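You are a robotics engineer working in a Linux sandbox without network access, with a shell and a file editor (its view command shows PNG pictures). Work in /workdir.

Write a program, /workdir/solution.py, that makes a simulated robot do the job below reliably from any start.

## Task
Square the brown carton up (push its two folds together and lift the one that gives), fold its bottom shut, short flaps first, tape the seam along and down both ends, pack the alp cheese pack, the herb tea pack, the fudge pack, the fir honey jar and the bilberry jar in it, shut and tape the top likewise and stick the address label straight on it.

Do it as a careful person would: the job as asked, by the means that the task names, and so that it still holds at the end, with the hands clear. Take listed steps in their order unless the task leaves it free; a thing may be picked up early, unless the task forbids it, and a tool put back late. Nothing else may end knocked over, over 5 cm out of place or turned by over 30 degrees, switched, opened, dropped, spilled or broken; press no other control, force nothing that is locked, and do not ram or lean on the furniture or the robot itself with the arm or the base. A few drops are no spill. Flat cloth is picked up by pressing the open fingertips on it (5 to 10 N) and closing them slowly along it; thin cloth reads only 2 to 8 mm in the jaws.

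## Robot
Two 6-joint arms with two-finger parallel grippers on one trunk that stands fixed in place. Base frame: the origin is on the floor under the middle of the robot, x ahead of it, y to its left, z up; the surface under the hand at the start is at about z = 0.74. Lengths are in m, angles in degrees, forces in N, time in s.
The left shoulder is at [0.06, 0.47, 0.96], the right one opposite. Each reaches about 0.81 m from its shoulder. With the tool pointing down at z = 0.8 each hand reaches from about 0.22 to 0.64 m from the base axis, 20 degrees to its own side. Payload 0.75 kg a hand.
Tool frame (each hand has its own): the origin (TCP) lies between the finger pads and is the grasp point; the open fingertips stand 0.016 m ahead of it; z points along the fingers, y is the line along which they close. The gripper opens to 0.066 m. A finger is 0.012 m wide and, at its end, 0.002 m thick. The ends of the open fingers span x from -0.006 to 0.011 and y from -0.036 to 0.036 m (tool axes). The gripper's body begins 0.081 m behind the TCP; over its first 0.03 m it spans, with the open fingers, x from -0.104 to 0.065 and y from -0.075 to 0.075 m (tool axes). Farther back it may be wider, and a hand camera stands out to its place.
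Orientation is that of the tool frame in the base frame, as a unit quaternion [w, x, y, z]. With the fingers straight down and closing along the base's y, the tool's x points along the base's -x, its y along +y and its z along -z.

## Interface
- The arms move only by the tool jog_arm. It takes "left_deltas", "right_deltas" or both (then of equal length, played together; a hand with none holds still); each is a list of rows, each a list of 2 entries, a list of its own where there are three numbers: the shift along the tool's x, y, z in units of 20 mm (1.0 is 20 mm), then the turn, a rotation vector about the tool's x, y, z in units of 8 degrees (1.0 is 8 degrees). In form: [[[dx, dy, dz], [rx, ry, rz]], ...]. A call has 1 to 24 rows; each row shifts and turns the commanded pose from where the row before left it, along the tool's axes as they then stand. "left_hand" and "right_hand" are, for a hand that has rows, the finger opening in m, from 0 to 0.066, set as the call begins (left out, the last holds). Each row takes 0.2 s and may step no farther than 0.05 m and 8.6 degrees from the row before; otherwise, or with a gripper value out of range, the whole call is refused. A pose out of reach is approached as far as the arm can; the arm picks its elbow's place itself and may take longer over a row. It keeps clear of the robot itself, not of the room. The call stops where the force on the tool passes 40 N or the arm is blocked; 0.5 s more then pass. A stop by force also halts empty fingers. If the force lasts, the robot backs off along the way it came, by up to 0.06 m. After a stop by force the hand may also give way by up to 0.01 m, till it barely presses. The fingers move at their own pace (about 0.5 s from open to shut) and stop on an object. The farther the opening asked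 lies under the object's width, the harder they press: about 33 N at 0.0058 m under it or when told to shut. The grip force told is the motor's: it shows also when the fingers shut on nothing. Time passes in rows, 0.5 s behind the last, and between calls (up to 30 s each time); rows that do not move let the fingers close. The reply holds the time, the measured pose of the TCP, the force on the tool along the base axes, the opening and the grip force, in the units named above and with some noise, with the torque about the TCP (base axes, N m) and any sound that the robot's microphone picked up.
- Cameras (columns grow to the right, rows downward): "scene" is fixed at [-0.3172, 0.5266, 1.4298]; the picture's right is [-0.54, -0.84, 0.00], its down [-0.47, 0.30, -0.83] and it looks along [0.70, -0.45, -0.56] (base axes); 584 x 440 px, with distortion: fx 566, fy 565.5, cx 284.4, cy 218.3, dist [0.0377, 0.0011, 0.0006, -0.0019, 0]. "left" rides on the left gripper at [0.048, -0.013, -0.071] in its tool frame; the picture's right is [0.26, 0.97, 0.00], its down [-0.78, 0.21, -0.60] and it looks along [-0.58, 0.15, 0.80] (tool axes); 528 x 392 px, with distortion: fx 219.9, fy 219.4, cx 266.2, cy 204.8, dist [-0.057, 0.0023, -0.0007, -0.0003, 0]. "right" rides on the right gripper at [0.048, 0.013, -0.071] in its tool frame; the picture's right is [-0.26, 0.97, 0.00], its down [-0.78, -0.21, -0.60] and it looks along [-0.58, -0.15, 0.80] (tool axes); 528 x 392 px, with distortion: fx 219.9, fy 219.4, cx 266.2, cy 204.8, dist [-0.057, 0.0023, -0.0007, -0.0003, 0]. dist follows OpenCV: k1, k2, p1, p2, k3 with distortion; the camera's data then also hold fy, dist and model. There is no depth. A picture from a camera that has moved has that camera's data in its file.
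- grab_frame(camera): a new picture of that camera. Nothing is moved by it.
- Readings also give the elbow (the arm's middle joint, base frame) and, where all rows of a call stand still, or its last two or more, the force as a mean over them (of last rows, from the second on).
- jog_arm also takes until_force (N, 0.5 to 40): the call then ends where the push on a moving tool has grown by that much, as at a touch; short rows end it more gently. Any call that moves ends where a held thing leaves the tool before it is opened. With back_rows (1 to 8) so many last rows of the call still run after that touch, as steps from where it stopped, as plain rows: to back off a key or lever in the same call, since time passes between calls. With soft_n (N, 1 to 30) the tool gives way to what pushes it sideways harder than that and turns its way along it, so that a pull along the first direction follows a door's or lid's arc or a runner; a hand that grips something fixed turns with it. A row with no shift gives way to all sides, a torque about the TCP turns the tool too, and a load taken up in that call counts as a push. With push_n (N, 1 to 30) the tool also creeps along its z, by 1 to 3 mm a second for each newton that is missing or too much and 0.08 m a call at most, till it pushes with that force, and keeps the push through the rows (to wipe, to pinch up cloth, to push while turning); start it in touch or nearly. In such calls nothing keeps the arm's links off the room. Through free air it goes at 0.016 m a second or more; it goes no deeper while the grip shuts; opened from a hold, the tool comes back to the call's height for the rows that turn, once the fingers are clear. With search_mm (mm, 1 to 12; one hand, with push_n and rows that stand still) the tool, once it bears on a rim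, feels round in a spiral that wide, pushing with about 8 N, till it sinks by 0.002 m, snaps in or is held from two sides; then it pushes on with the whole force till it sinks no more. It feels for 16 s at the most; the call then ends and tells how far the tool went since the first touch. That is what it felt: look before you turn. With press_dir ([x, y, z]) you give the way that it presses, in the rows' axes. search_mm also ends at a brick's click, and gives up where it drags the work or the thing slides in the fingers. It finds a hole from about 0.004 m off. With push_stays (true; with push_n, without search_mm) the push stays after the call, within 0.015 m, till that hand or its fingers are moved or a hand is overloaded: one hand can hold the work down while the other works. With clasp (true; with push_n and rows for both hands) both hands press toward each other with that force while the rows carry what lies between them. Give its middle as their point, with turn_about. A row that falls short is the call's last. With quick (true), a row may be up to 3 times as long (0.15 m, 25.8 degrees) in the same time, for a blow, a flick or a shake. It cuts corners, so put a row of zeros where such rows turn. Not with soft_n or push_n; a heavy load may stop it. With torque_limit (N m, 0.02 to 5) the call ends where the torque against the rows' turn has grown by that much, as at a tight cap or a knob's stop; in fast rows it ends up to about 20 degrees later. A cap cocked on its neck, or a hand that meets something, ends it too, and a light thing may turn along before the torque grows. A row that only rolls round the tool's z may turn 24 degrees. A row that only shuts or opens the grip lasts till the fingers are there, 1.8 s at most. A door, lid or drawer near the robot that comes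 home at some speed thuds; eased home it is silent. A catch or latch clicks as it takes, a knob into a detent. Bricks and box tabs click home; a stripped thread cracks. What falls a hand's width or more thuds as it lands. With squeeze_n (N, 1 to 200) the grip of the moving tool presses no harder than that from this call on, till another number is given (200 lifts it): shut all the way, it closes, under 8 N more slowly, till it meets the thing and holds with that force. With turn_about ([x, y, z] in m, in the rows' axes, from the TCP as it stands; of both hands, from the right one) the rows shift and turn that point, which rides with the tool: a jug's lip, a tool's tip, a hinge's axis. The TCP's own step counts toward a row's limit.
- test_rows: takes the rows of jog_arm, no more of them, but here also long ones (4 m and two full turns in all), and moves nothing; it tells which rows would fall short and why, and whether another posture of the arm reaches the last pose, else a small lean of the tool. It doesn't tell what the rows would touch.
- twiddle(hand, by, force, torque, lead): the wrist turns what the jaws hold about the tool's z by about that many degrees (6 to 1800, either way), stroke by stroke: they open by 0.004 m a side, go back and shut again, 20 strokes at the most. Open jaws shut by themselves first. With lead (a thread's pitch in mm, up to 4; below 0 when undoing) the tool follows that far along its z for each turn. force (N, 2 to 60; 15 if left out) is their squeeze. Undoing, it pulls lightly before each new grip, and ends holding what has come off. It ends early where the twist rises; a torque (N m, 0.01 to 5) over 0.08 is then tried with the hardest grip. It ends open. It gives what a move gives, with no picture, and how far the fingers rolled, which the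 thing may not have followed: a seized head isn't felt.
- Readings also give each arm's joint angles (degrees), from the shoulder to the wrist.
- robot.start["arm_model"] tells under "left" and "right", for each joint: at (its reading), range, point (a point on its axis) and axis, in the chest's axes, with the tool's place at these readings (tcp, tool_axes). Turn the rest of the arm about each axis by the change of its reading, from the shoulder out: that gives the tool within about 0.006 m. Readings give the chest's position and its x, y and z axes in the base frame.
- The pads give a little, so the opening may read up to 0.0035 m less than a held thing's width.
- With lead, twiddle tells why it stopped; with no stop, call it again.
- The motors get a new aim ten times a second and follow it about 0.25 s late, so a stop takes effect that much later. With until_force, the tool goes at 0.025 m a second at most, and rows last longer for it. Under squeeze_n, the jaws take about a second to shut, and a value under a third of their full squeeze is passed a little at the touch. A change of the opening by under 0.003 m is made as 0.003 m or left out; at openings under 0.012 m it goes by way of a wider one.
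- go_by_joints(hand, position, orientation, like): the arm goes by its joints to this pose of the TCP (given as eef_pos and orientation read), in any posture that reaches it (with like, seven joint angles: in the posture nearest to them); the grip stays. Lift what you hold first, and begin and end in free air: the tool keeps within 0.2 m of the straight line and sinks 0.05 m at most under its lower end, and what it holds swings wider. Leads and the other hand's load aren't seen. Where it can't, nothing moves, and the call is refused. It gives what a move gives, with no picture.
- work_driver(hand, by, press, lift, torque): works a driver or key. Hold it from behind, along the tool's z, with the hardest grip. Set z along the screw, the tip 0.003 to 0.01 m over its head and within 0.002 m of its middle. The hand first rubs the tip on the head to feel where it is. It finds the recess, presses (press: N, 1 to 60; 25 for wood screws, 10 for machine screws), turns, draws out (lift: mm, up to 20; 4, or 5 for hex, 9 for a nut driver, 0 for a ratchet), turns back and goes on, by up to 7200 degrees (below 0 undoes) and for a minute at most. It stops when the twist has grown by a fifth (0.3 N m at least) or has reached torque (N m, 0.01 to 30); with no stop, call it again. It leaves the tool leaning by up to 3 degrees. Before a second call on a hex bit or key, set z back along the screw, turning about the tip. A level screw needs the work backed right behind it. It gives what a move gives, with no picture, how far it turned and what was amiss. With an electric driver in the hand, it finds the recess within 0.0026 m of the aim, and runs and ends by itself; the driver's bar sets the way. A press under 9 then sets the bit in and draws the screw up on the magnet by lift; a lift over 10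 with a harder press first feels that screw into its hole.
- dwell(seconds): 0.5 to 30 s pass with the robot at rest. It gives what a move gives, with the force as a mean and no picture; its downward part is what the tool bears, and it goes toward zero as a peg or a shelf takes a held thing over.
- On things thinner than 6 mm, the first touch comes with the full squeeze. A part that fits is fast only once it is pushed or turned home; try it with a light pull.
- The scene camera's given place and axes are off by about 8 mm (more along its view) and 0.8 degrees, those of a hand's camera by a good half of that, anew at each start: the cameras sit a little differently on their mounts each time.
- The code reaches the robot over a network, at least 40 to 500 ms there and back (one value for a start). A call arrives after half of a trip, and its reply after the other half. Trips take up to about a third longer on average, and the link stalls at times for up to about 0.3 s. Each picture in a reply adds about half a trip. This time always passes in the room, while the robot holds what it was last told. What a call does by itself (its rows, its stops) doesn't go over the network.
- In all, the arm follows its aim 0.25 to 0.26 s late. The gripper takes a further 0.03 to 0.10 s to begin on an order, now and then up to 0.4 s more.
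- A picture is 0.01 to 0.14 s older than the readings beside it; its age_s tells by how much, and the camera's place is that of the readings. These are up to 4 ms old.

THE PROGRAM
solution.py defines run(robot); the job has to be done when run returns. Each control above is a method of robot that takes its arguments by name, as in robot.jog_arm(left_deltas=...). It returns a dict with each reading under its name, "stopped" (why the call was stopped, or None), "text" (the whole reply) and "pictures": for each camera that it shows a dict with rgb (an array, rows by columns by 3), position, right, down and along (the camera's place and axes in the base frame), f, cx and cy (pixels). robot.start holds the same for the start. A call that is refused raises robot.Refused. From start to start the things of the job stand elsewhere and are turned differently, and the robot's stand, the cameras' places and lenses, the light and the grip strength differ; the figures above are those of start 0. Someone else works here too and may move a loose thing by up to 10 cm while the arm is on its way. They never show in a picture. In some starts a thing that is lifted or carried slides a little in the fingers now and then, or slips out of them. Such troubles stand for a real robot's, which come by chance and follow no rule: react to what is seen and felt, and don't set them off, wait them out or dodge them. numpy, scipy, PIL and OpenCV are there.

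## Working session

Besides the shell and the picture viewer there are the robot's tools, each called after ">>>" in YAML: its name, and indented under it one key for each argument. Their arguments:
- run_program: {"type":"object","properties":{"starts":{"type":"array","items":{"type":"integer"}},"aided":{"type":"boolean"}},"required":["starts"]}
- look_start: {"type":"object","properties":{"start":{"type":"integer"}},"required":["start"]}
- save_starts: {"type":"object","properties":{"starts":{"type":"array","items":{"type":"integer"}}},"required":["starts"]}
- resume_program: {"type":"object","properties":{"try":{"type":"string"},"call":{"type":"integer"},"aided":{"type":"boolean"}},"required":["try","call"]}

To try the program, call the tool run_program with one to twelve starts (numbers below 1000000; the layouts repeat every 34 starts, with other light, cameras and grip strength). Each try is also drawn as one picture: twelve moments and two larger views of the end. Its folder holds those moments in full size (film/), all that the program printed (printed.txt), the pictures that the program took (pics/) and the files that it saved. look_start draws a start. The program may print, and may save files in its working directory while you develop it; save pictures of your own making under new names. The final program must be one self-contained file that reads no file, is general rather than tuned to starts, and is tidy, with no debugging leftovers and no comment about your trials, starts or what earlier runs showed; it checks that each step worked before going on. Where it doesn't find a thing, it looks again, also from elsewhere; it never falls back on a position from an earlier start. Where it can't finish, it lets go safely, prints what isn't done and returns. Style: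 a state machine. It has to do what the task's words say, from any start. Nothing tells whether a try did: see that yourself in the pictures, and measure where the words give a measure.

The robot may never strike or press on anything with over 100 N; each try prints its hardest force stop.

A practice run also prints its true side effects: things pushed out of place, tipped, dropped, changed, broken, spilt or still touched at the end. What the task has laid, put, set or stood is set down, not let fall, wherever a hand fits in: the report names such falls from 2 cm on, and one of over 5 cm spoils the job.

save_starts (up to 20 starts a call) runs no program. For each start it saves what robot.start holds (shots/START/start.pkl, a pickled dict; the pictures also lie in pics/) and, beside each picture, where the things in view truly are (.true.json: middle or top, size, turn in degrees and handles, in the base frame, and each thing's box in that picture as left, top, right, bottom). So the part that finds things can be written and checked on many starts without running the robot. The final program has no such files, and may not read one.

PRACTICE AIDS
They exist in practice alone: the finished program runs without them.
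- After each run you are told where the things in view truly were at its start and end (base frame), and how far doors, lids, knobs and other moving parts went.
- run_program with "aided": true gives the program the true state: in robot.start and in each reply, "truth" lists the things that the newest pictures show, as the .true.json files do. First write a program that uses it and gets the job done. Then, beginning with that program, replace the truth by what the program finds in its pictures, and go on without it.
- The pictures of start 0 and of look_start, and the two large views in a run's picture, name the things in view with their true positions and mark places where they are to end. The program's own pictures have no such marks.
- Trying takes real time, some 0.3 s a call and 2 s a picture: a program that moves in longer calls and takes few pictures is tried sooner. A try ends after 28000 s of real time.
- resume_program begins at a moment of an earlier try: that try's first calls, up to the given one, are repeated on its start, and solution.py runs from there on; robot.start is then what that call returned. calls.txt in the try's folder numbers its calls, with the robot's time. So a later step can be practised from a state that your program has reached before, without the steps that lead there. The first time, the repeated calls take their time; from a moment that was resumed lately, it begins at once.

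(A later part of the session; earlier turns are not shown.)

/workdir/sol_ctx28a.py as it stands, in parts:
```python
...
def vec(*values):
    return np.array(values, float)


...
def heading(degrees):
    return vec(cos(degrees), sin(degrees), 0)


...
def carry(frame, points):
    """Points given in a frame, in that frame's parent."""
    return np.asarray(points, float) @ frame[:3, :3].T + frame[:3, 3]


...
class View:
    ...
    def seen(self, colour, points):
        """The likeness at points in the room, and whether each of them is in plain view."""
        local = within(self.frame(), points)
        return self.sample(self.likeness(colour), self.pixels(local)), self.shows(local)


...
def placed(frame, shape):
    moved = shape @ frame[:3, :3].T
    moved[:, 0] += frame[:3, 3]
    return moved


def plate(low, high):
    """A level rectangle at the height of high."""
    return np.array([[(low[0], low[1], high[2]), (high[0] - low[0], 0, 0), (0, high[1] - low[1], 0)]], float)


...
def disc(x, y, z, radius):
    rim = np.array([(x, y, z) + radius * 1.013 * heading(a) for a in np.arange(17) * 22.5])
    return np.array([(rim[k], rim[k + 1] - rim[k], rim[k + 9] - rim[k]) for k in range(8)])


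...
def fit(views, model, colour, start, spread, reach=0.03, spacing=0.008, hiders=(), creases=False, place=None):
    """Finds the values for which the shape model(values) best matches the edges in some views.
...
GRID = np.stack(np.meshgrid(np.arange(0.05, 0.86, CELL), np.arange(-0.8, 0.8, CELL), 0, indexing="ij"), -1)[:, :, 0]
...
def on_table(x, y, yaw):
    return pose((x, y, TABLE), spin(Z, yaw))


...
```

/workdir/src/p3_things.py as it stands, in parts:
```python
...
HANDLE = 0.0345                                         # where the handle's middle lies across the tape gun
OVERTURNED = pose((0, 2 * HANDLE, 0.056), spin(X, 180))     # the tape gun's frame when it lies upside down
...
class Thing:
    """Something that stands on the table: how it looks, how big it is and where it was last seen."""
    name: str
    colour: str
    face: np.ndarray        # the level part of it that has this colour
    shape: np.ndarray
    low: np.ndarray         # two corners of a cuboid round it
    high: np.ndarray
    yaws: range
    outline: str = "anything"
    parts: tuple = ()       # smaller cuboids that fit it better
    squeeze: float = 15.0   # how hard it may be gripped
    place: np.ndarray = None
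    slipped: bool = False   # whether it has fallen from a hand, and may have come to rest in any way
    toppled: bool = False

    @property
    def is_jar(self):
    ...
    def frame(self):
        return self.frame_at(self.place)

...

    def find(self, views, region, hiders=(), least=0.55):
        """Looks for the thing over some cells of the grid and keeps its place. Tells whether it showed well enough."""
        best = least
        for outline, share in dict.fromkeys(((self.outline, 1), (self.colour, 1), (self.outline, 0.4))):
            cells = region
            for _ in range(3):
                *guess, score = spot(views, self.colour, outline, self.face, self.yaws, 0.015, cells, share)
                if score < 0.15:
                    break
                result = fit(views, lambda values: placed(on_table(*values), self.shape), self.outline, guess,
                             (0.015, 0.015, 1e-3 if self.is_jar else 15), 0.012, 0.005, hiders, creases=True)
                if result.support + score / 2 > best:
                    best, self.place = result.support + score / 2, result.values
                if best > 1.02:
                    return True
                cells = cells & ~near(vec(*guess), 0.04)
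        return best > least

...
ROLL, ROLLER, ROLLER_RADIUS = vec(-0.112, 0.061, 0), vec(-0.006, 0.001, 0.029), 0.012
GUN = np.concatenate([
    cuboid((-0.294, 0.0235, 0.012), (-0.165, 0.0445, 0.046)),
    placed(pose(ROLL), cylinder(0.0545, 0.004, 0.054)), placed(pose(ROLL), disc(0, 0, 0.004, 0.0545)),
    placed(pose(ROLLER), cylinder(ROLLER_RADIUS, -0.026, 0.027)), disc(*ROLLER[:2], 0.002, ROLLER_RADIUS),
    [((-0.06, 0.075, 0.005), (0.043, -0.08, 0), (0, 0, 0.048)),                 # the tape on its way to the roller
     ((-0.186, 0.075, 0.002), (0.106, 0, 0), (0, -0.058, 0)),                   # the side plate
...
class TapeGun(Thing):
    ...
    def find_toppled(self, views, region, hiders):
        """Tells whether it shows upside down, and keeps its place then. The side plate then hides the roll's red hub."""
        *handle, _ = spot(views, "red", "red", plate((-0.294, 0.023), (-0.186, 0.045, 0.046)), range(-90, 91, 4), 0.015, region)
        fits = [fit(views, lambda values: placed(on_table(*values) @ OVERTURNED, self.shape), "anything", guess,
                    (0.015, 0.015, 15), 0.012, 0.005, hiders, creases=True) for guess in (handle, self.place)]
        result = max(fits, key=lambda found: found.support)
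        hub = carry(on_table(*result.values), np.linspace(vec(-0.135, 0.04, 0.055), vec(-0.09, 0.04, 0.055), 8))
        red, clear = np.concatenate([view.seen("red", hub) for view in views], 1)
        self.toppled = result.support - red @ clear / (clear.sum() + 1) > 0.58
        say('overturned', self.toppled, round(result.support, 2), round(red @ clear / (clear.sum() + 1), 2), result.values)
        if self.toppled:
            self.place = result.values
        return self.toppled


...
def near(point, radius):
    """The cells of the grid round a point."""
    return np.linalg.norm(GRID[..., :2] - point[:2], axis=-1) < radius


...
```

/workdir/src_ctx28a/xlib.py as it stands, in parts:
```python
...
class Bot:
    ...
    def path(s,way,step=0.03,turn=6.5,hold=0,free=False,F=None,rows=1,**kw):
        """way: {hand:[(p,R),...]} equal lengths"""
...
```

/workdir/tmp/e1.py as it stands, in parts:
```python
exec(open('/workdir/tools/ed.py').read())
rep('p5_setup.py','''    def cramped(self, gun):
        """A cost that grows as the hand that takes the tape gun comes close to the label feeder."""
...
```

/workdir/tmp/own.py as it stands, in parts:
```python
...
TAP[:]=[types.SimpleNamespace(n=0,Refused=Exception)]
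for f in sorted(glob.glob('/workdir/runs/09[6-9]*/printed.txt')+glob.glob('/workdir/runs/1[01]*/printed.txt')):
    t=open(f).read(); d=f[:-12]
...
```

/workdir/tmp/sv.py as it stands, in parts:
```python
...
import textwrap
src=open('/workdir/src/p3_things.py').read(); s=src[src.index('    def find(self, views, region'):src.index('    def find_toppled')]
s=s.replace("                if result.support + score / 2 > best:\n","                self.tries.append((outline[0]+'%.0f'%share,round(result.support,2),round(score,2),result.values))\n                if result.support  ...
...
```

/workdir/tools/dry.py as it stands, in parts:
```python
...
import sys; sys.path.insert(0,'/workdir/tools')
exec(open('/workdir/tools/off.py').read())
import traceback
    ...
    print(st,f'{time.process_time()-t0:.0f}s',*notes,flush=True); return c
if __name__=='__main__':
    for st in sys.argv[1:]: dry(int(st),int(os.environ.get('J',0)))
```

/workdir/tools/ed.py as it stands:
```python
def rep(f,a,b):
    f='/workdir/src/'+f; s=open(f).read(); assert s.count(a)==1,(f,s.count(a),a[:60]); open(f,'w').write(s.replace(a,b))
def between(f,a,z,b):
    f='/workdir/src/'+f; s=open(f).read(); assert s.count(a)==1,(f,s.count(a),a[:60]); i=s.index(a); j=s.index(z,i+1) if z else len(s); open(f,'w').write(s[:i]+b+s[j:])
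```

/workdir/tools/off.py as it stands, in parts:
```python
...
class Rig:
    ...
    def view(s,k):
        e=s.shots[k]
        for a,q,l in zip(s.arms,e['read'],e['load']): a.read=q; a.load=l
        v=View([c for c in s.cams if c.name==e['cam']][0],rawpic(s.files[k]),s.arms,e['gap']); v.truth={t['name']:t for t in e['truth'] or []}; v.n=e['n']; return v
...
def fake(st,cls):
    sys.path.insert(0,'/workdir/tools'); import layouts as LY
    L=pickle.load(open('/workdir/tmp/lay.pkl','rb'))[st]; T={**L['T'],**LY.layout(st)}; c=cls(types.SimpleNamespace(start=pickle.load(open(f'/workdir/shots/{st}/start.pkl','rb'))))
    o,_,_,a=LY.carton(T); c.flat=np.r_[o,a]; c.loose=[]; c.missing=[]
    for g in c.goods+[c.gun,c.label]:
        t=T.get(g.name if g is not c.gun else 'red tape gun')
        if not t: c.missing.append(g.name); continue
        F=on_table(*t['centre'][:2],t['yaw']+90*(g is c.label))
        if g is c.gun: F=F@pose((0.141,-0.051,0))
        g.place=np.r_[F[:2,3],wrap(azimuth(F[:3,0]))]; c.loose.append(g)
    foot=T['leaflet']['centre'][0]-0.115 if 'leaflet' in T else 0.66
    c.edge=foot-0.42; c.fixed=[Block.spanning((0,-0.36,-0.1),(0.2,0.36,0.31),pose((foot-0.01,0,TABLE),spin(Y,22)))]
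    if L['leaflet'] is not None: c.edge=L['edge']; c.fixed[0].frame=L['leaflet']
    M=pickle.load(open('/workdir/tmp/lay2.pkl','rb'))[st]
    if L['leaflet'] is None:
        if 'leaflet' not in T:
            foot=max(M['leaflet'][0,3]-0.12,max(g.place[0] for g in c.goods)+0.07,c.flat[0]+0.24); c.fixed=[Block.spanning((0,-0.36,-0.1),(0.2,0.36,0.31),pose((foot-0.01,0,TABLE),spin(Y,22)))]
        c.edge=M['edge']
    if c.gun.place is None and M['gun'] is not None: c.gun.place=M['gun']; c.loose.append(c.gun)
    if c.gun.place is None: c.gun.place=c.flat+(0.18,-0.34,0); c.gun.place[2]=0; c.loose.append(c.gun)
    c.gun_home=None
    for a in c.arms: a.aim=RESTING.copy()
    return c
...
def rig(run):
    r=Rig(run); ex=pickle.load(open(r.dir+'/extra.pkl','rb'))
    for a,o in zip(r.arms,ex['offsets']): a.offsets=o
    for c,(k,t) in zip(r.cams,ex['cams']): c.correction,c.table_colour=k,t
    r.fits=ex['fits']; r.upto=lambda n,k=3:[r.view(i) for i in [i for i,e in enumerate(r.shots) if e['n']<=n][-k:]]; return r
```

```bash
cd /workdir && cat > tmp/ov.py <<'EOF'
import sys; sys.path.insert(0,'/workdir/tools')
exec(open('/workdir/tools/off.py').read())
import re
from multiprocessing import Pool
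O=placed(OVERTURNED,GUN)
hub=(ROLL[0],2*HANDLE-ROLL[1])
handle=plate((-0.294, 0.023), (-0.186, 0.045, 0.046))
cres=plate((-0.137,-0.028),(-0.087,-0.006,0.046))
sil=np.concatenate([plate((-0.294, 0.023), (-0.186, 0.045, 0.046)),disc(*hub,0.046,0.054),plate((-0.186,0),(-0.06,0.052,0.046)),plate((-0.06,0.04),(0,0.07,0.046))])
VAR={'A':('red',handle),'B':('red',np.concatenate([handle,cres])),'C':('anything',sil)}
def one(run):
    r=rig(run); out=[]
    txt=open(r.dir+'/printed.txt').read()
    flipped=[int(m) for m in re.findall(r'\[(\d+) \d+s\] FLIPPED',txt)]
    if not flipped: return out
    ks=[k for k,e in enumerate(r.shots) if e['cam']=='right' and e['n']>40 and e['gap'][1]>0.05]
    for k in ks:
        t=[t for t in r.shots[k]['truth'] or [] if t['name']=='red tape gun']
        if not t or t[0]['centre'][2]>0.775: continue
        t=t[0]; c=vec(*t['centre']); h=vec(*t['handles'][0])
        over=((heading(t['yaw']+90))@(c-h))<0
        views=[r.view(k)]+[r.view(j) for j in (k+1,) if j<len(r.shots) and r.shots[j]['cam']=='scene' and r.shots[j]['n']==r.shots[k]['n']+1]
        nose=c[:2]+0.141*heading(t['yaw'])[:2]
        region=near(np.r_[nose+(0.04,0.06),0],0.3)&(GRID[...,0]>0.25)
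        d=np.linalg.norm(views[0].frame()[:3,3]-c)
        line=f"{run} n{r.shots[k]['n']} {'OVER' if over else 'up  '} d{d:.2f} v{len(views)}"
        for name,(col,face) in VAR.items():
            g=Thing('g',col,face,O,vec(0,0,0),vec(0,0,0),range(-90,91,4)); t0=time.process_time()
            ok=g.find(views,region,(),0.3)
            if ok:
                res=fit(views,lambda v:placed(on_table(*v),O),'anything',g.place,(0.015,0.015,15),0.012,0.005,(),creases=True)
                pts=carry(on_table(*g.place), np.linspace(vec(-0.135, 0.04, 0.055), vec(-0.09, 0.04, 0.055), 8))
                red, clear = np.concatenate([view.seen("red", pts) for view in views], 1)
                err=np.linalg.norm(carry(on_table(*g.place)@OVERTURNED,vec(-0.141,0.051,0.029))[:2]-c[:2])
                line+=f" | {name} e{err*1000:3.0f} s{res.support:.2f} r{red@clear/(clear.sum()+1):.2f} {time.process_time()-t0:.0f}s"
            else: line+=f" | {name} ---"
        out.append(line)
    return out
if __name__=='__main__':
    runs=[os.path.basename(d) for d in sorted(glob.glob('/workdir/runs/11[78]_*'))]
    with Pool(6) as p:
        for o in p.map(one,runs): print('\n'.join(o))
EOF
nproc; time OMP_NUM_THREADS=1 timeout 550 python3 tmp/ov.py | sed 's/_start/_/' | cut -c1-130
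```

```text
2
117_0 n43 up   d0.26 v2 | A e 38 s0.34 r0.72 3s | B e 38 s0.33 r0.50 3s | C e 53 s0.57 r0.00 2s
117_0 n46 up   d0.38 v2 | A e 34 s0.39 r0.84 3s | B e 12 s0.49 r0.24 3s | C e 13 s0.47 r0.54 2s
117_0 n49 up   d0.39 v2 | A e 37 s0.32 r0.74 3s | B e 37 s0.32 r0.74 3s | C e 54 s0.53 r0.00 2s
117_0 n91 OVER d0.35 v2 | A e 53 s0.34 r0.08 3s | B e  8 s0.83 r0.00 3s | C e  8 s0.83 r0.00 0s
117_0 n96 OVER d0.37 v2 | A e  9 s0.86 r0.00 1s | B e  8 s0.83 r0.00 1s | C e 11 s0.85 r0.00 0s
117_0 n100 OVER d0.25 v2 | A e 50 s0.36 r0.00 3s | B e  8 s0.84 r0.00 0s | C e  7 s0.85 r0.00 0s
117_0 n141 up   d0.25 v2 | A e 46 s0.31 r0.44 3s | B e 44 s0.37 r0.18 3s | C e 11 s0.46 r0.72 2s
117_0 n144 up   d0.26 v2 | A e 54 s0.39 r0.01 3s | B e 43 s0.36 r0.18 3s | C e 10 s0.46 r0.71 2s
117_0 n162 up   d0.25 v2 | A e 45 s0.29 r0.51 3s | B e 45 s0.29 r0.51 3s | C e 15 s0.39 r0.75 2s

117_31 n41 up   d0.26 v2 | A e 33 s0.42 r0.78 3s | B e 33 s0.42 r0.78 3s | C e224 s0.41 r0.00 2s
117_31 n44 up   d0.39 v2 | A e 36 s0.39 r0.82 3s | B e 17 s0.42 r0.32 3s | C e222 s0.50 r0.00 2s
117_31 n47 up   d0.40 v2 | A e 39 s0.41 r0.82 3s | B e 39 s0.41 r0.82 3s | C e223 s0.36 r0.00 2s
117_31 n89 OVER d0.36 v2 | A e 20 s0.83 r0.00 1s | B e 20 s0.83 r0.00 0s | C e 17 s0.82 r0.00 0s
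117_31 n94 OVER d0.38 v2 | A e 18 s0.83 r0.00 1s | B e 17 s0.80 r0.00 0s | C e 20 s0.80 r0.00 0s
117_31 n98 OVER d0.26 v2 | A e 17 s0.84 r0.00 1s | B e 17 s0.84 r0.00 0s | C e 17 s0.85 r0.00 0s
117_31 n101 OVER d0.26 v2 | A e 15 s0.83 r0.00 2s | B e 18 s0.81 r0.00 0s | C e 18 s0.82 r0.00 0s
117_31 n104 OVER d0.39 v2 | A e 18 s0.85 r0.00 0s | B e 18 s0.85 r0.00 0s | C e 17 s0.86 r0.00 0s
117_31 n107 OVER d0.41 v2 | A e426 s0.39 r0.00 3s | B e 20 s0.77 r0.00 3s | C e204 s0.25 r0.00 2s
117_31 n111 OVER d0.45 v2 | A e 17 s0.88 r0.00 1s | B e 18 s0.86 r0.00 0s | C e 18 s0.86 r0.00 0s
117_31 n115 OVER d0.45 v2 | A e 19 s0.86 r0.00 1s | B e 18 s0.87 r0.00 0s | C e 21 s0.87 r0.00 2s
117_31 n119 OVER d0.43 v2 | A e 17 s0.57 r0.00 3s | B e 17 s0.63 r0.00 3s | C e 23 s0.85 r0.00 2s
117_31 n122 OVER d0.44 v2 | A e 22 s0.86 r0.00 1s | B e 19 s0.86 r0.00 0s | C e 20 s0.86 r0.00 0s
117_31 n125 OVER d0.38 v2 | A e 18 s0.87 r0.00 1s | B e 18 s0.86 r0.00 0s | C e 18 s0.87 r0.00 0s
117_31 n128 OVER d0.38 v2 | A e 20 s0.79 r0.00 0s | B e 16 s0.80 r0.00 1s | C e 20 s0.80 r0.00 2s
117_31 n135 OVER d0.39 v2 | A e 20 s0.83 r0.00 1s | B e 21 s0.83 r0.00 0s | C e 20 s0.83 r0.00 0s
117_31 n138 OVER d0.39 v2 | A e 21 s0.80 r0.00 3s | B e 18 s0.73 r0.00 3s | C e230 s0.23 r0.00 2s
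117_31 n141 OVER d0.26 v2 | A e 18 s0.85 r0.00 0s | B e 20 s0.84 r0.00 0s | C e 18 s0.85 r0.00 2s
117_31 n182 up   d0.26 v2 | A e 42 s0.35 r0.70 3s | B e 15 s0.48 r0.31 3s | C e228 s0.47 r0.00 2s
117_31 n185 up   d0.26 v2 | A e414 s0.47 r0.00 3s | B e 15 s0.48 r0.33 3s | C e 28 s0.50 r0.48 2s
117_31 n205 up   d0.26 v2 | A e 36 s0.29 r0.83 3s | B e 52 s0.30 r0.00 3s | C e 26 s0.48 r0.51 2s

118_20 n42 up   d0.26 v2 | A e 53 s0.24 r0.34 3s | B e 55 s0.26 r0.22 3s | C e 23 s0.42 r0.78 2s
118_20 n45 up   d0.39 v2 | A e 42 s0.24 r0.68 3s | B e 39 s0.31 r0.65 3s | C e502 s0.32 r0.00 2s
118_20 n49 up   d0.39 v2 | A e 45 s0.34 r0.56 3s | B e 45 s0.34 r0.56 3s | C e502 s0.33 r0.00 2s
118_20 n75 OVER d0.36 v2 | A e143 s0.25 r0.00 3s | B e  9 s0.82 r0.00 3s | C e  9 s0.82 r0.00 0s
118_20 n78 OVER d0.24 v2 | A e127 s0.23 r0.00 3s | B e127 s0.23 r0.00 3s | C e 10 s0.67 r0.00 2s
118_20 n81 OVER d0.36 v2 | A e 10 s0.52 r0.00 3s | B e  7 s0.87 r0.00 1s | C e  8 s0.85 r0.00 0s
118_20 n84 OVER d0.42 v2 | A e  8 s0.77 r0.00 0s | B e  8 s0.77 r0.00 0s | C e  8 s0.77 r0.00 0s
118_20 n87 OVER d0.40 v2 | A e  8 s0.82 r0.00 0s | B e  8 s0.82 r0.00 0s | C e  5 s0.82 r0.00 0s
118_20 n90 OVER d0.46 v2 | A e140 s0.20 r0.00 3s | B e140 s0.20 r0.00 3s | C e204 s0.37 r0.00 2s
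118_20 n93 OVER d0.44 v2 | A e157 s0.25 r0.00 3s | B e157 s0.25 r0.00 3s | C e213 s0.32 r0.00 2s
118_20 n96 OVER d0.40 v2 | A e 10 s0.89 r0.08 1s | B e  7 s0.83 r0.10 3s | C e 14 s0.91 r0.07 2s
118_20 n103 OVER d0.37 v2 | A e  9 s0.78 r0.00 2s | B e 10 s0.78 r0.00 0s | C e  9 s0.78 r0.00 0s
118_20 n106 OVER d0.24 v2 | A e147 s0.15 r0.00 3s | B e  8 s0.69 r0.00 3s | C e 11 s0.69 r0.00 2s
118_20 n109 OVER d0.39 v2 | A e  8 s0.72 r0.00 0s | B e  8 s0.74 r0.00 1s | C e  8 s0.74 r0.00 0s
118_20 n112 OVER d0.44 v2 | A e  9 s0.85 r0.00 0s | B e 10 s0.88 r0.00 0s | C e  7 s0.88 r0.00 0s
118_20 n115 OVER d0.43 v2 | A e  7 s0.84 r0.00 0s | B e  8 s0.91 r0.00 1s | C e  7 s0.86 r0.00 1s
118_20 n118 OVER d0.48 v2 | A e142 s0.23 r0.00 3s | B e142 s0.23 r0.00 3s | C e225 s0.37 r0.00 2s
118_20 n121 OVER d0.46 v2 | A e193 s0.52 r0.00 1s | B e193 s0.52 r0.00 1s | C e224 s0.40 r0.06 2s
118_20 n124 OVER d0.38 v2 | A e141 s0.19 r0.00 3s | B e141 s0.19 r0.00 3s | C e231 s0.39 r0.00 2s
118_20 n131 OVER d0.36 v2 | A e  7 s0.93 r0.00 2s | B e  7 s0.91 r0.00 0s | C e  7 s0.93 r0.00 0s
118_20 n134 OVER d0.24 v2 | A e154 s0.26 r0.00 3s | B e154 s0.26 r0.00 3s | C e  6 s0.86 r0.00 0s
118_20 n137 OVER d0.39 v2 | A e  6 s0.93 r0.00 1s | B e  7 s0.93 r0.00 0s | C e  6 s0.93 r0.00 0s
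118_20 n140 OVER d0.45 v2 | A e  6 s0.94 r0.00 0s | B e  7 s0.94 r0.00 0s | C e  5 s0.94 r0.00 0s
118_20 n143 OVER d0.44 v2 | A e  7 s0.85 r0.00 0s | B e  7 s0.85 r0.00 0s | C e  4 s0.89 r0.00 0s
118_20 n146 OVER d0.50 v2 | A e126 s0.27 r0.00 3s | B e  7 s0.79 r0.00 3s | C e245 s0.37 r0.03 2s
118_20 n149 OVER d0.49 v2 | A e204 s0.45 r0.00 1s | B e212 s0.51 r0.00 1s | C e243 s0.44 r0.06 2s
118_20 n152 OVER d0.40 v2 | A e143 s0.20 r0.00 3s | B e143 s0.20 r0.00 3s | C e250 s0.35 r0.00 2s
118_26 n41 up   d0.25 v2 | A e 46 s0.32 r0.75 3s | B e 50 s0.37 r0.64 3s | C e  8 s0.48 r0.40 2s
118_26 n44 up   d0.39 v2 | A e 33 s0.36 r0.94 3s | B e 49 s0.30 r0.64 3s | C e 12 s0.51 r0.39 2s
118_26 n47 up   d0.39 v2 | A e 48 s0.36 r0.76 3s | B e 48 s0.36 r0.76 3s | C e259 s0.35 r0.00 2s
118_26 n75 OVER d0.36 v2 | A e 14 s0.81 r0.00 1s | B e 13 s0.73 r0.00 3s | C e 12 s0.82 r0.00 0s
118_26 n78 OVER d0.42 v2 | A e 15 s0.68 r0.00 3s | B e 15 s0.68 r0.00 3s | C e 33 s0.35 r0.00 2s
118_26 n81 OVER d0.26 v2 | A e 21 s0.68 r0.00 3s | B e 12 s0.68 r0.00 3s | C e 14 s0.78 r0.00 1s
118_26 n84 OVER d0.38 v2 | A e 28 s0.42 r0.00 3s | B e 19 s0.81 r0.00 3s | C e 11 s0.74 r0.00 2s
118_26 n87 OVER d0.43 v2 | A e 13 s0.75 r0.00 3s | B e 13 s0.75 r0.00 3s | C e238 s0.25 r0.00 2s
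118_26 n90 OVER d0.44 v2 | A e 10 s0.81 r0.00 2s | B e 12 s0.82 r0.00 0s | C e 11 s0.80 r0.00 0s
118_26 n94 OVER d0.43 v2 | A e 12 s0.80 r0.00 3s | B e 12 s0.80 r0.00 3s | C e 12 s0.79 r0.00 0s
118_26 n98 OVER d0.41 v2 | A e 17 s0.63 r0.00 3s | B e 12 s0.80 r0.00 3s | C e 19 s0.65 r0.00 2s
118_26 n101 OVER d0.41 v2 | A e 14 s0.83 r0.00 1s | B e  9 s0.79 r0.00 0s | C e 13 s0.83 r0.00 0s
118_26 n104 OVER d0.36 v2 | A e 12 s0.84 r0.00 1s | B e 12 s0.84 r0.00 0s | C e 12 s0.85 r0.00 0s
118_26 n107 OVER d0.36 v2 | A e 15 s0.79 r0.00 3s | B e  9 s0.79 r0.00 3s | C e 15 s0.79 r0.00 2s
118_26 n114 OVER d0.36 v2 | A e 19 s0.51 r0.00 3s | B e 12 s0.83 r0.00 3s | C e 10 s0.75 r0.00 0s
118_26 n118 OVER d0.38 v2 | A e 10 s0.80 r0.00 1s | B e 11 s0.81 r0.00 0s | C e 15 s0.81 r0.00 0s
118_26 n122 OVER d0.25 v2 | A e 11 s0.66 r0.00 3s | B e 10 s0.61 r0.00 3s | C e  9 s0.62 r0.00 2s
118_26 n147 up   d0.25 v2 | A e  8 s0.52 r0.30 3s | B e 82 s0.32 r0.01 3s | C e269 s0.32 r0.00 2s
118_26 n150 up   d0.25 v2 | A e  9 s0.51 r0.34 3s | B e 83 s0.31 r0.00 3s | C e 11 s0.56 r0.35 2s
118_26 n170 up   d0.25 v2 | A e 34 s0.30 r0.94 3s | B e 10 s0.50 r0.26 3s | C e 11 s0.55 r0.34 2s
118_4 n42 up   d0.27 v2 | A e 42 s0.30 r0.78 3s | B e 39 s0.30 r0.89 3s | C e 52 s0.55 r0.49 2s
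118_4 n45 up   d0.39 v2 | A e 37 s0.33 r0.89 3s | B e 35 s0.32 r0.78 3s | C e 55 s0.49 r0.00 2s
118_4 n48 up   d0.40 v2 | A e 42 s0.35 r0.63 3s | B e 42 s0.35 r0.63 3s | C e 26 s0.40 r0.63 2s
118_4 n74 OVER d0.37 v2 | A e148 s0.24 r0.00 3s | B e 12 s0.90 r0.00 1s | C e 13 s0.90 r0.00 0s
118_4 n79 OVER d0.39 v2 | A e  9 s0.83 r0.00 0s | B e  9 s0.80 r0.00 1s | C e 10 s0.83 r0.00 0s
118_4 n83 OVER d0.26 v2 | A e 10 s0.69 r0.00 3s | B e 11 s0.69 r0.00 3s | C e 11 s0.67 r0.00 0s
118_4 n110 up   d0.26 v2 | A e 68 s0.27 r0.22 3s | B e 60 s0.26 r0.33 3s | C e 16 s0.60 r0.69 2s
118_4 n113 up   d0.26 v2 | A e 81 s0.17 r0.00 3s | B e 81 s0.17 r0.00 3s | C e 57 s0.56 r0.51 2s
118_4 n127 up   d0.40 v2 | A e 36 s0.22 r0.82 3s | B e 24 s0.42 r0.69 3s | C e 13 s0.46 r0.48 2s
118_4 n130 up   d0.41 v2 | A e 30 s0.40 r0.94 3s | B e 15 s0.58 r0.64 3s | C e297 s0.17 r0.00 2s
118_4 n133 up   d0.27 v2 | A e 39 s0.29 r0.88 3s | B e 36 s0.31 r0.88 3s | C e 14 s0.55 r0.66 2s
118_4 n136 up   d0.41 v2 | A e 37 s0.24 r0.92 3s | B e 21 s0.47 r0.82 3s | C e 15 s0.57 r0.61 2s
118_4 n139 up   d0.41 v2 | A e 31 s0.40 r0.94 3s | B e 14 s0.58 r0.49 3s | C e297 s0.16 r0.00 2s
118_4 n142 up   d0.26 v2 | A e 41 s0.24 r0.78 3s | B e  4 s0.41 r0.70 3s | C e 12 s0.49 r0.62 2s
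118_4 n160 up   d0.27 v2 | A e 81 s0.23 r0.00 3s | B e 97 s0.25 r0.00 3s | C e 56 s0.57 r0.61 2s
118_6 n41 up   d0.26 v2 | A e 43 s0.36 r0.72 3s | B e 43 s0.36 r0.72 3s | C e 12 s0.41 r0.68 2s
118_6 n44 up   d0.39 v2 | A e 42 s0.32 r0.93 3s | B e  2 s0.46 r0.56 3s | C e232 s0.18 r0.00 2s
118_6 n47 up   d0.40 v2 | A e 64 s0.34 r0.00 3s | B e 53 s0.33 r0.00 3s | C e215 s0.27 r0.00 2s
118_6 n73 OVER d0.36 v2 | A e 12 s0.72 r0.00 3s | B e 11 s0.80 r0.00 0s | C e  9 s0.82 r0.00 0s
118_6 n76 OVER d0.43 v2 | A e  9 s0.63 r0.00 3s | B e  8 s0.71 r0.00 3s | C e251 s0.08 r0.00 2s
118_6 n79 OVER d0.27 v2 | A e 11 s0.66 r0.00 3s | B e 13 s0.76 r0.00 3s | C e 15 s0.77 r0.00 2s
118_6 n82 OVER d0.39 v2 | A e  7 s0.83 r0.00 1s | B e  7 s0.83 r0.00 0s | C e  8 s0.83 r0.00 0s
118_6 n85 OVER d0.43 v2 | A e 12 s0.78 r0.00 3s | B e  9 s0.74 r0.00 3s | C e 24 s0.59 r0.00 2s
118_6 n88 OVER d0.45 v2 | A e  8 s0.83 r0.00 1s | B e  8 s0.83 r0.00 0s | C e  8 s0.83 r0.00 0s
118_6 n91 OVER d0.41 v2 | A e 12 s0.83 r0.00 1s | B e 15 s0.83 r0.00 0s | C e 15 s0.83 r0.00 0s
118_6 n94 OVER d0.43 v2 | A e  9 s0.91 r0.00 1s | B e 15 s0.91 r0.00 0s | C e 11 s0.93 r0.00 0s
118_6 n97 OVER d0.37 v2 | A e  8 s0.90 r0.00 3s | B e 13 s0.91 r0.00 0s | C e 10 s0.90 r0.00 0s
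118_6 n100 OVER d0.35 v2 | A e  8 s0.77 r0.00 3s | B e 10 s0.88 r0.00 3s | C e  8 s0.86 r0.00 0s
118_6 n107 OVER d0.37 v2 | A e 12 s0.91 r0.00 1s | B e 12 s0.91 r0.00 0s | C e  8 s0.90 r0.00 0s
118_6 n110 OVER d0.42 v2 | A e  9 s0.79 r0.00 3s | B e  8 s0.78 r0.00 3s | C e 23 s0.62 r0.00 2s
118_6 n114 OVER d0.26 v2 | A e  9 s0.92 r0.00 0s | B e 11 s0.91 r0.00 0s | C e  8 s0.92 r0.00 0s
118_6 n139 up   d0.26 v2 | A e 59 s0.34 r0.25 3s | B e  4 s0.56 r0.39 3s | C e 11 s0.46 r0.80 2s
118_6 n142 up   d0.26 v2 | A e 75 s0.49 r0.04 3s | B e  4 s0.54 r0.43 3s | C e 12 s0.48 r0.80 2s
118_6 n162 up   d0.26 v2 | A e 39 s0.29 r0.82 3s | B e  5 s0.58 r0.49 3s | C e 47 s0.66 r0.16 2s
real	5m32.531s
user	10m11.001s
sys	0m1.713s
```

```bash
cd /workdir && cat > /tmp/e2.py <<'EOF'
exec(open('/workdir/tools/ed.py').read())
between('p3_things.py','''        """Tells whether it shows upside down''','''        hub = carry(''','''        """Tells whether it shows upside down, and keeps its place then. The side plate then hides most of the roll's red hub."""
        face = np.concatenate([plate((-0.294, 0.023), (-0.186, 0.045, 0.046)), plate((-0.137, -0.028), (-0.087, -0.006, 0.046))])
        twin = replace(self, face=face, shape=placed(OVERTURNED, self.shape), yaws=range(-90, 91, 4))
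        twin.find(views, region, hiders)
        result = twin.fitted(views, twin.place, hiders)
''')
rep('p3_things.py','''                result = fit(views, lambda values: placed(on_table(*values), self.shape), self.outline, guess,
                             (0.015, 0.015, 1e-3 if self.is_jar else 15), 0.012, 0.005, hiders, creases=True)
''','''                result = self.fitted(views, guess, hiders)
''')
rep('p3_things.py','''    def find(self, views, region, hiders=(), least=0.55):
''','''    def fitted(self, views, guess, hiders):
        return fit(views, lambda values: placed(on_table(*values), self.shape), self.outline, guess,
                   (0.015, 0.015, 1e-3 if self.is_jar else 15), 0.012, 0.005, hiders, creases=True)

    def find(self, views, region, hiders=(), least=0.55):
''')
EOF
python3 /tmp/e2.py && sed -n '/^class TapeGun/,/^def tape_gun/p' src/p3_things.py && cat tools/final.py | head -30 && python3 tools/final.py && python3 tools/unused.py; awk 'length>135{print FILENAME": "FNR": "length}' solution.py; wc -l solution.py; grep -n "say(\|true_\|truth" solution.py | head; (J=1 timeout 500 python3 tools/dry.py 3 32 2>&1 | tail -4)
```

```text
class TapeGun(Thing):
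    """It lies on its side plate, unless a fall has overturned it."""

    def frame_at(self, place):
        return on_table(*place) @ (OVERTURNED if self.toppled else np.eye(4))

    def find_toppled(self, views, region, hiders):
        """Tells whether it shows upside down, and keeps its place then. The side plate then hides most of the roll's red hub."""
        face = np.concatenate([plate((-0.294, 0.023), (-0.186, 0.045, 0.046)), plate((-0.137, -0.028), (-0.087, -0.006, 0.046))])
        twin = replace(self, face=face, shape=placed(OVERTURNED, self.shape), yaws=range(-90, 91, 4))
        twin.find(views, region, hiders)
        result = twin.fitted(views, twin.place, hiders)
        hub = carry(on_table(*result.values), np.linspace(vec(-0.135, 0.04, 0.055), vec(-0.09, 0.04, 0.055), 8))
        red, clear = np.concatenate([view.seen("red", hub) for view in views], 1)
        self.toppled = result.support - red @ clear / (clear.sum() + 1) > 0.58
        say('overturned', self.toppled, round(result.support, 2), round(red @ clear / (clear.sum() + 1), 2), result.values)
        if self.toppled:
            self.place = result.values
        return self.toppled


def tape_gun():
"""builds the final program: the sources without the development lines"""
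import glob,re,sys
s=''.join(open(f).read() for f in sorted(glob.glob('/workdir/src/p[0-9]_*.py')))
s=''.join(l for l in s.splitlines(True) if not l.lstrip().startswith('say('))
s=re.sub(r'\n{4,}','\n\n\n',s)
assert 'say(' not in s and 'true_' not in s.replace('true_up','')
open(sys.argv[1] if len(sys.argv)>1 else '/workdir/solution.py','w').write(s); compile(s,'s','exec'); print(len(s.splitlines()),'lines')
3027 lines
long [215, 390, 551, 598, 713, 735, 883, 931, 1057, 1066, 1081, 1090, 1111, 1112, 1156, 1185, 1229, 1238, 1279, 1301, 1347, 1348, 1359, 1365, 1415, 1426, 1429, 1440, 1468, 1497, 1508, 1529, 1533, 1547, 1597, 1613, 1616, 1640, 1694, 1698, 1722, 1724, 1733, 1745, 1747, 1792, 1811, 1848, 1856, 1904, 1912, 1927, 1929, 1961, 1965, 1974, 1989, 1991, 1993, 2006, 2022, 2047, 2079, 2085, 2090, 2128, 2142, 2148, 2151, 2154, 2166, 2180, 2182, 2242, 2343, 2347, 2359, 2377, 2381, 2408, 2432, 2471, 2473, 2481, 2498, 2506, 2519, 2522, 2556, 2558, 2560, 2570, 2631, 2635, 2694, 2707, 2881, 2908, 2972]
solution.py: 1929: 137
3027 solution.py
1823:            return "true_up"
1944:    def true_up(self):
2037:        guesses = [("true_up", Carton(lying((*centre, self.flat[2] + turn), 90))) for turn in (0, 60)]
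2040:        if state == "true_up":
2932:    "true_up": "make its walls stay square",
3 37s aside:alp  aside:fudg mgun1.0/-16 (36,-5,154 c0.0 s0.0 g0.0) (37,-2,152 c0.2 s0.0 g0.0) rgun0.0/-12
32 56s drag[ 0 -3 16.] mgun8.5/-16 slide (35,-5,155 c0.0 s0.0 g0.0) (38,-3,151 c0.1 s0.0 g0.0) rgun1.2/-0
```

```bash
cd /workdir && sed -n 1926,1932p solution.py
```

```text
        if not any(stands_alone(press) for press in (6, 9, 12, 15, 18)):
            body.move({arm: [hands(shear)[arm] for shear in (74, 64, 54, 42, 30)] for arm in self.arms}, step=0.012, push=squeeze(2))
            raise Trouble("the carton does not stay under the finger")
        body.move({left: [shifted(left.target, up * Z - out * inward[left]) for out, up in ((0.004, 0.004), (0.012, 0.058))]}, step=0.01)
        self.carton = Carton(squared(flat))
        self.travel({left: RESTING})
        if body.force(right)[2] < 5:
```

>>> run_program:
  starts: [236]

```text
start 236: the program ran to its end; ended at 1524 s after 773 calls; force stops 0; side effects: none; picture: runs/119_start236/film.png
truly, at the start (base frame, m): brown carton middle [0.468, 0.135, 0.742], turned -90.0 degrees; alp cheese pack middle [0.335, 0.383, 0.761], turned 75.0 degrees; brown carton inside top [0.418, 0.135, 0.828], turned -90.0 degrees; herb tea pack middle [0.421, 0.339, 0.762], turned -91.0 degrees; fudge pack middle [0.627, 0.37, 0.756], turned -62.0 degrees; fir honey jar middle [0.37, 0.483, 0.764], turned 116.0 degrees; bilberry jar middle [0.523, 0.304, 0.764], turned 91.0 degrees; address label middle [0.443, -0.4, 0.815], turned -90.0 degrees; brown carton back bottom flap middle [0.369, -0.035, 0.752], turned to 0.0 degrees (shut 90.0, open 0.0); brown carton back wall middle [0.468, -0.035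, 0.752], turned to 178.0 degrees (shut 90.0, open 0.0); brown carton front bottom flap middle [0.369, 0.135, 0.742], turned to 0.0 degrees (shut 90.0, open 0.0); brown carton left bottom flap middle [0.373, 0.17, 0.749], turned to 0.0 degrees (shut 90.0, open 0.0); brown carton left wall middle [0.468, 0.17, 0.749], turned to 2.0 degrees (shut 90.0, open 0.0); brown carton back top flap middle [0.567, -0.035, 0.752], turned to 0.0 degrees (shut 90.0, open 0.0); brown carton front top flap middle [0.567, 0.135, 0.742], turned to 0.0 degrees (shut 90.0, open 0.0); brown carton left top flap middle [0.563, 0.17, 0.749], turned to 0.0 degrees (shut 90.0, open 0.0)
truly, at the end (base frame, m): brown carton middle [0.402, 0.049, 0.797], turned -26.0 degrees; address label middle [0.35, -0.066, 0.855], turned 64.0 degrees; label feeder middle [0.469, -0.4, 0.777], turned -90.0 degrees; red tape gun middle [0.493, -0.243, 0.769], turned 12.0 degrees; brown carton back wall middle [0.329, -0.108, 0.797], turned to 90.8 degrees (shut 90.0, open 0.0); brown carton back top flap middle [0.347, -0.069, 0.853], turned to 90.2 degrees (shut 90.0, open 0.0); brown carton right top flap middle [0.436, -0.064, 0.849], turned to 90.0 degrees (shut 90.0, open 0.0); brown carton right wall middle [0.475, -0.082, 0.797], turned to 89.2 degrees (shut 90.0, open 0.0); brown carton front top flap middle [0.383, 0.01, 0.853], turned to 90.2 degrees (shut 90.0, open 0.0); brown carton left top flap middle [0.294, 0.005, 0.849], turned to 90.0 degrees (shut 90.0, open 0.0)
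truly, parts that move: brown carton back bottom flap turns from 90 (shut) to 0 (open) degrees: 0 at the start, -2.6 to 90.3 on the way, 90 at the end; brown carton back wall turns from 90 (shut) to 0 (open) degrees: 178 at the start, 45 to 178 on the way, 90.8 at the end; brown carton front bottom flap turns from 90 (shut) to 0 (open) degrees: 0 at the start, -1.2 to 90.3 on the way, 90 at the end; brown carton left bottom flap turns from 90 (shut) to 0 (open) degrees: 0 at the start, 0 to 146.9 on the way, 89.7 at the end; brown carton left wall turns from 90 (shut) to 0 (open) degrees: 2 at the start, 2 to 135 on the way, 89.2 at the end; brown carton back top flap turns from 90 (shut) to 0 (open) degrees: 0 at the start, -86.4 to 90.3 on the way, 90.2 at the end; brown carton front top flap turns from 90 (shut) to 0 (open) degrees: 0 at the start, -78.6 to 90.3 on the way, 90.2 at the end; brown carton left top flap turns from 90 (shut) to 0 (open) degrees: 0 at the start, -88.1 to 127.1 on the way, 90 at the end
While trying to take up the tape gun: the arm stopped: stopped in row 12 (right hand): the held thing left the tool; the commanded pose is now the measured one.
```

View /workdir/runs/119_start236/film.png

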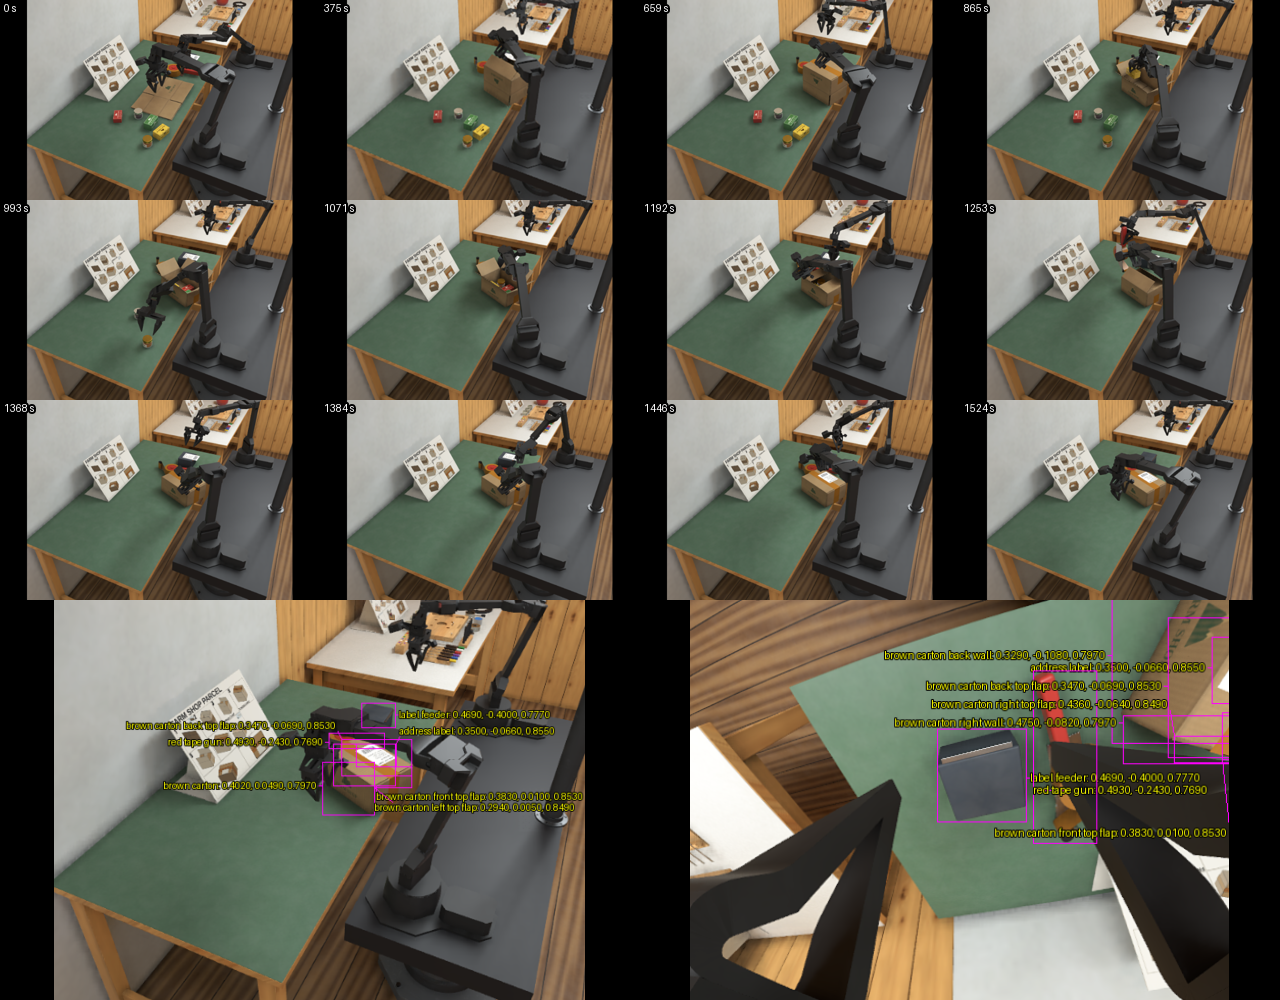

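```bash
cd /workdir; cat runs/119_start236/printed.txt; cat tmp/ends.py; wc -l runs/119_start236/calls.txt runs/116_start236/calls.txt; ls runs/119_start236/pics/*right.png | sed 's/.*\///; s/_right.png//' | tr '\n' ' '
```

```text
While trying to take up the tape gun: the arm stopped: stopped in row 12 (right hand): the held thing left the tool; the commanded pose is now the measured one.
"""the last low views of both carton ends, and the last label view, of final-build runs"""
import sys,cv2,numpy as np,glob,json,os
ims=[]
for run in sys.argv[1:]:
    fs=sorted(glob.glob(f'/workdir/runs/{run}/pics/*.json'),key=lambda f:int(os.path.basename(f).split('_')[0]))
    L=[]
    for i,f in enumerate(fs):
        d=json.load(open(f))
        if 'scene' in f or 'along' not in d: continue
        L.append((f,np.array(d['position']),np.array(d['along'])))
    pairs=[(a[0],b[0]) for a,b in zip(L,L[1:]) if 'left' in a[0] and 'right' in b[0] and max(a[1][2],b[1][2])<1.0 and min(a[2][2],b[2][2])>-0.85]
    print(run,[os.path.basename(p[0]) for p in pairs])
    for f in pairs[-1]+(L[-1][0],):
        im=cv2.imread(f[:-5]+'.png')[10:290,104:424]; im=cv2.resize(im,(240,210),interpolation=cv2.INTER_AREA); cv2.putText(im,run.split('start')[1]+' '+os.path.basename(f)[:5],(4,16),0,0.5,(0,255,255),2); ims.append(im)
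cols=6; ims+=[ims[0]*0]*(-len(ims)%cols)
cv2.imwrite('/workdir/tmp/m.png',np.vstack([np.hstack(ims[i:i+cols]) for i in range(0,len(ims),cols)]))
  773 runs/119_start236/calls.txt
  753 runs/116_start236/calls.txt
 1526 total
000 007 011 016 019 023 027 031 036 040 044 048 052 056 061 073 077 093 097 137 145 161 165 170 183 187 199 203 207 219 223 226 231 241 245 249 252 255 258 262 268 271 274 278 282 290 294 353 357 363 367 372 387 391 398 412 417 428 440 447 454 461 477 484 489 500 507 512 528 535 541 555 562 567 578 584 596 600 604 612 622 626 636 640 643 647 708 712 718 721 725 744 757 763 801 
```

```bash
cd /workdir && cat > /tmp/e3.py <<'EOF'
exec(open('/workdir/tools/ed.py').read())
rep('p5_setup.py','''for out, up in ((0.004, 0.004), (0.012, 0.058))]}, step=0.01)''','''for out, up in ((0.004, 0.004), (0.012, 0.058))]},
                  step=0.01)''')
EOF
python3 /tmp/e3.py && python3 tools/final.py sol_ctx29a.py && rm -rf src_ctx29a && cp -r src src_ctx29a && bash tools/mk.sh fl
```

```text
3028 lines
```

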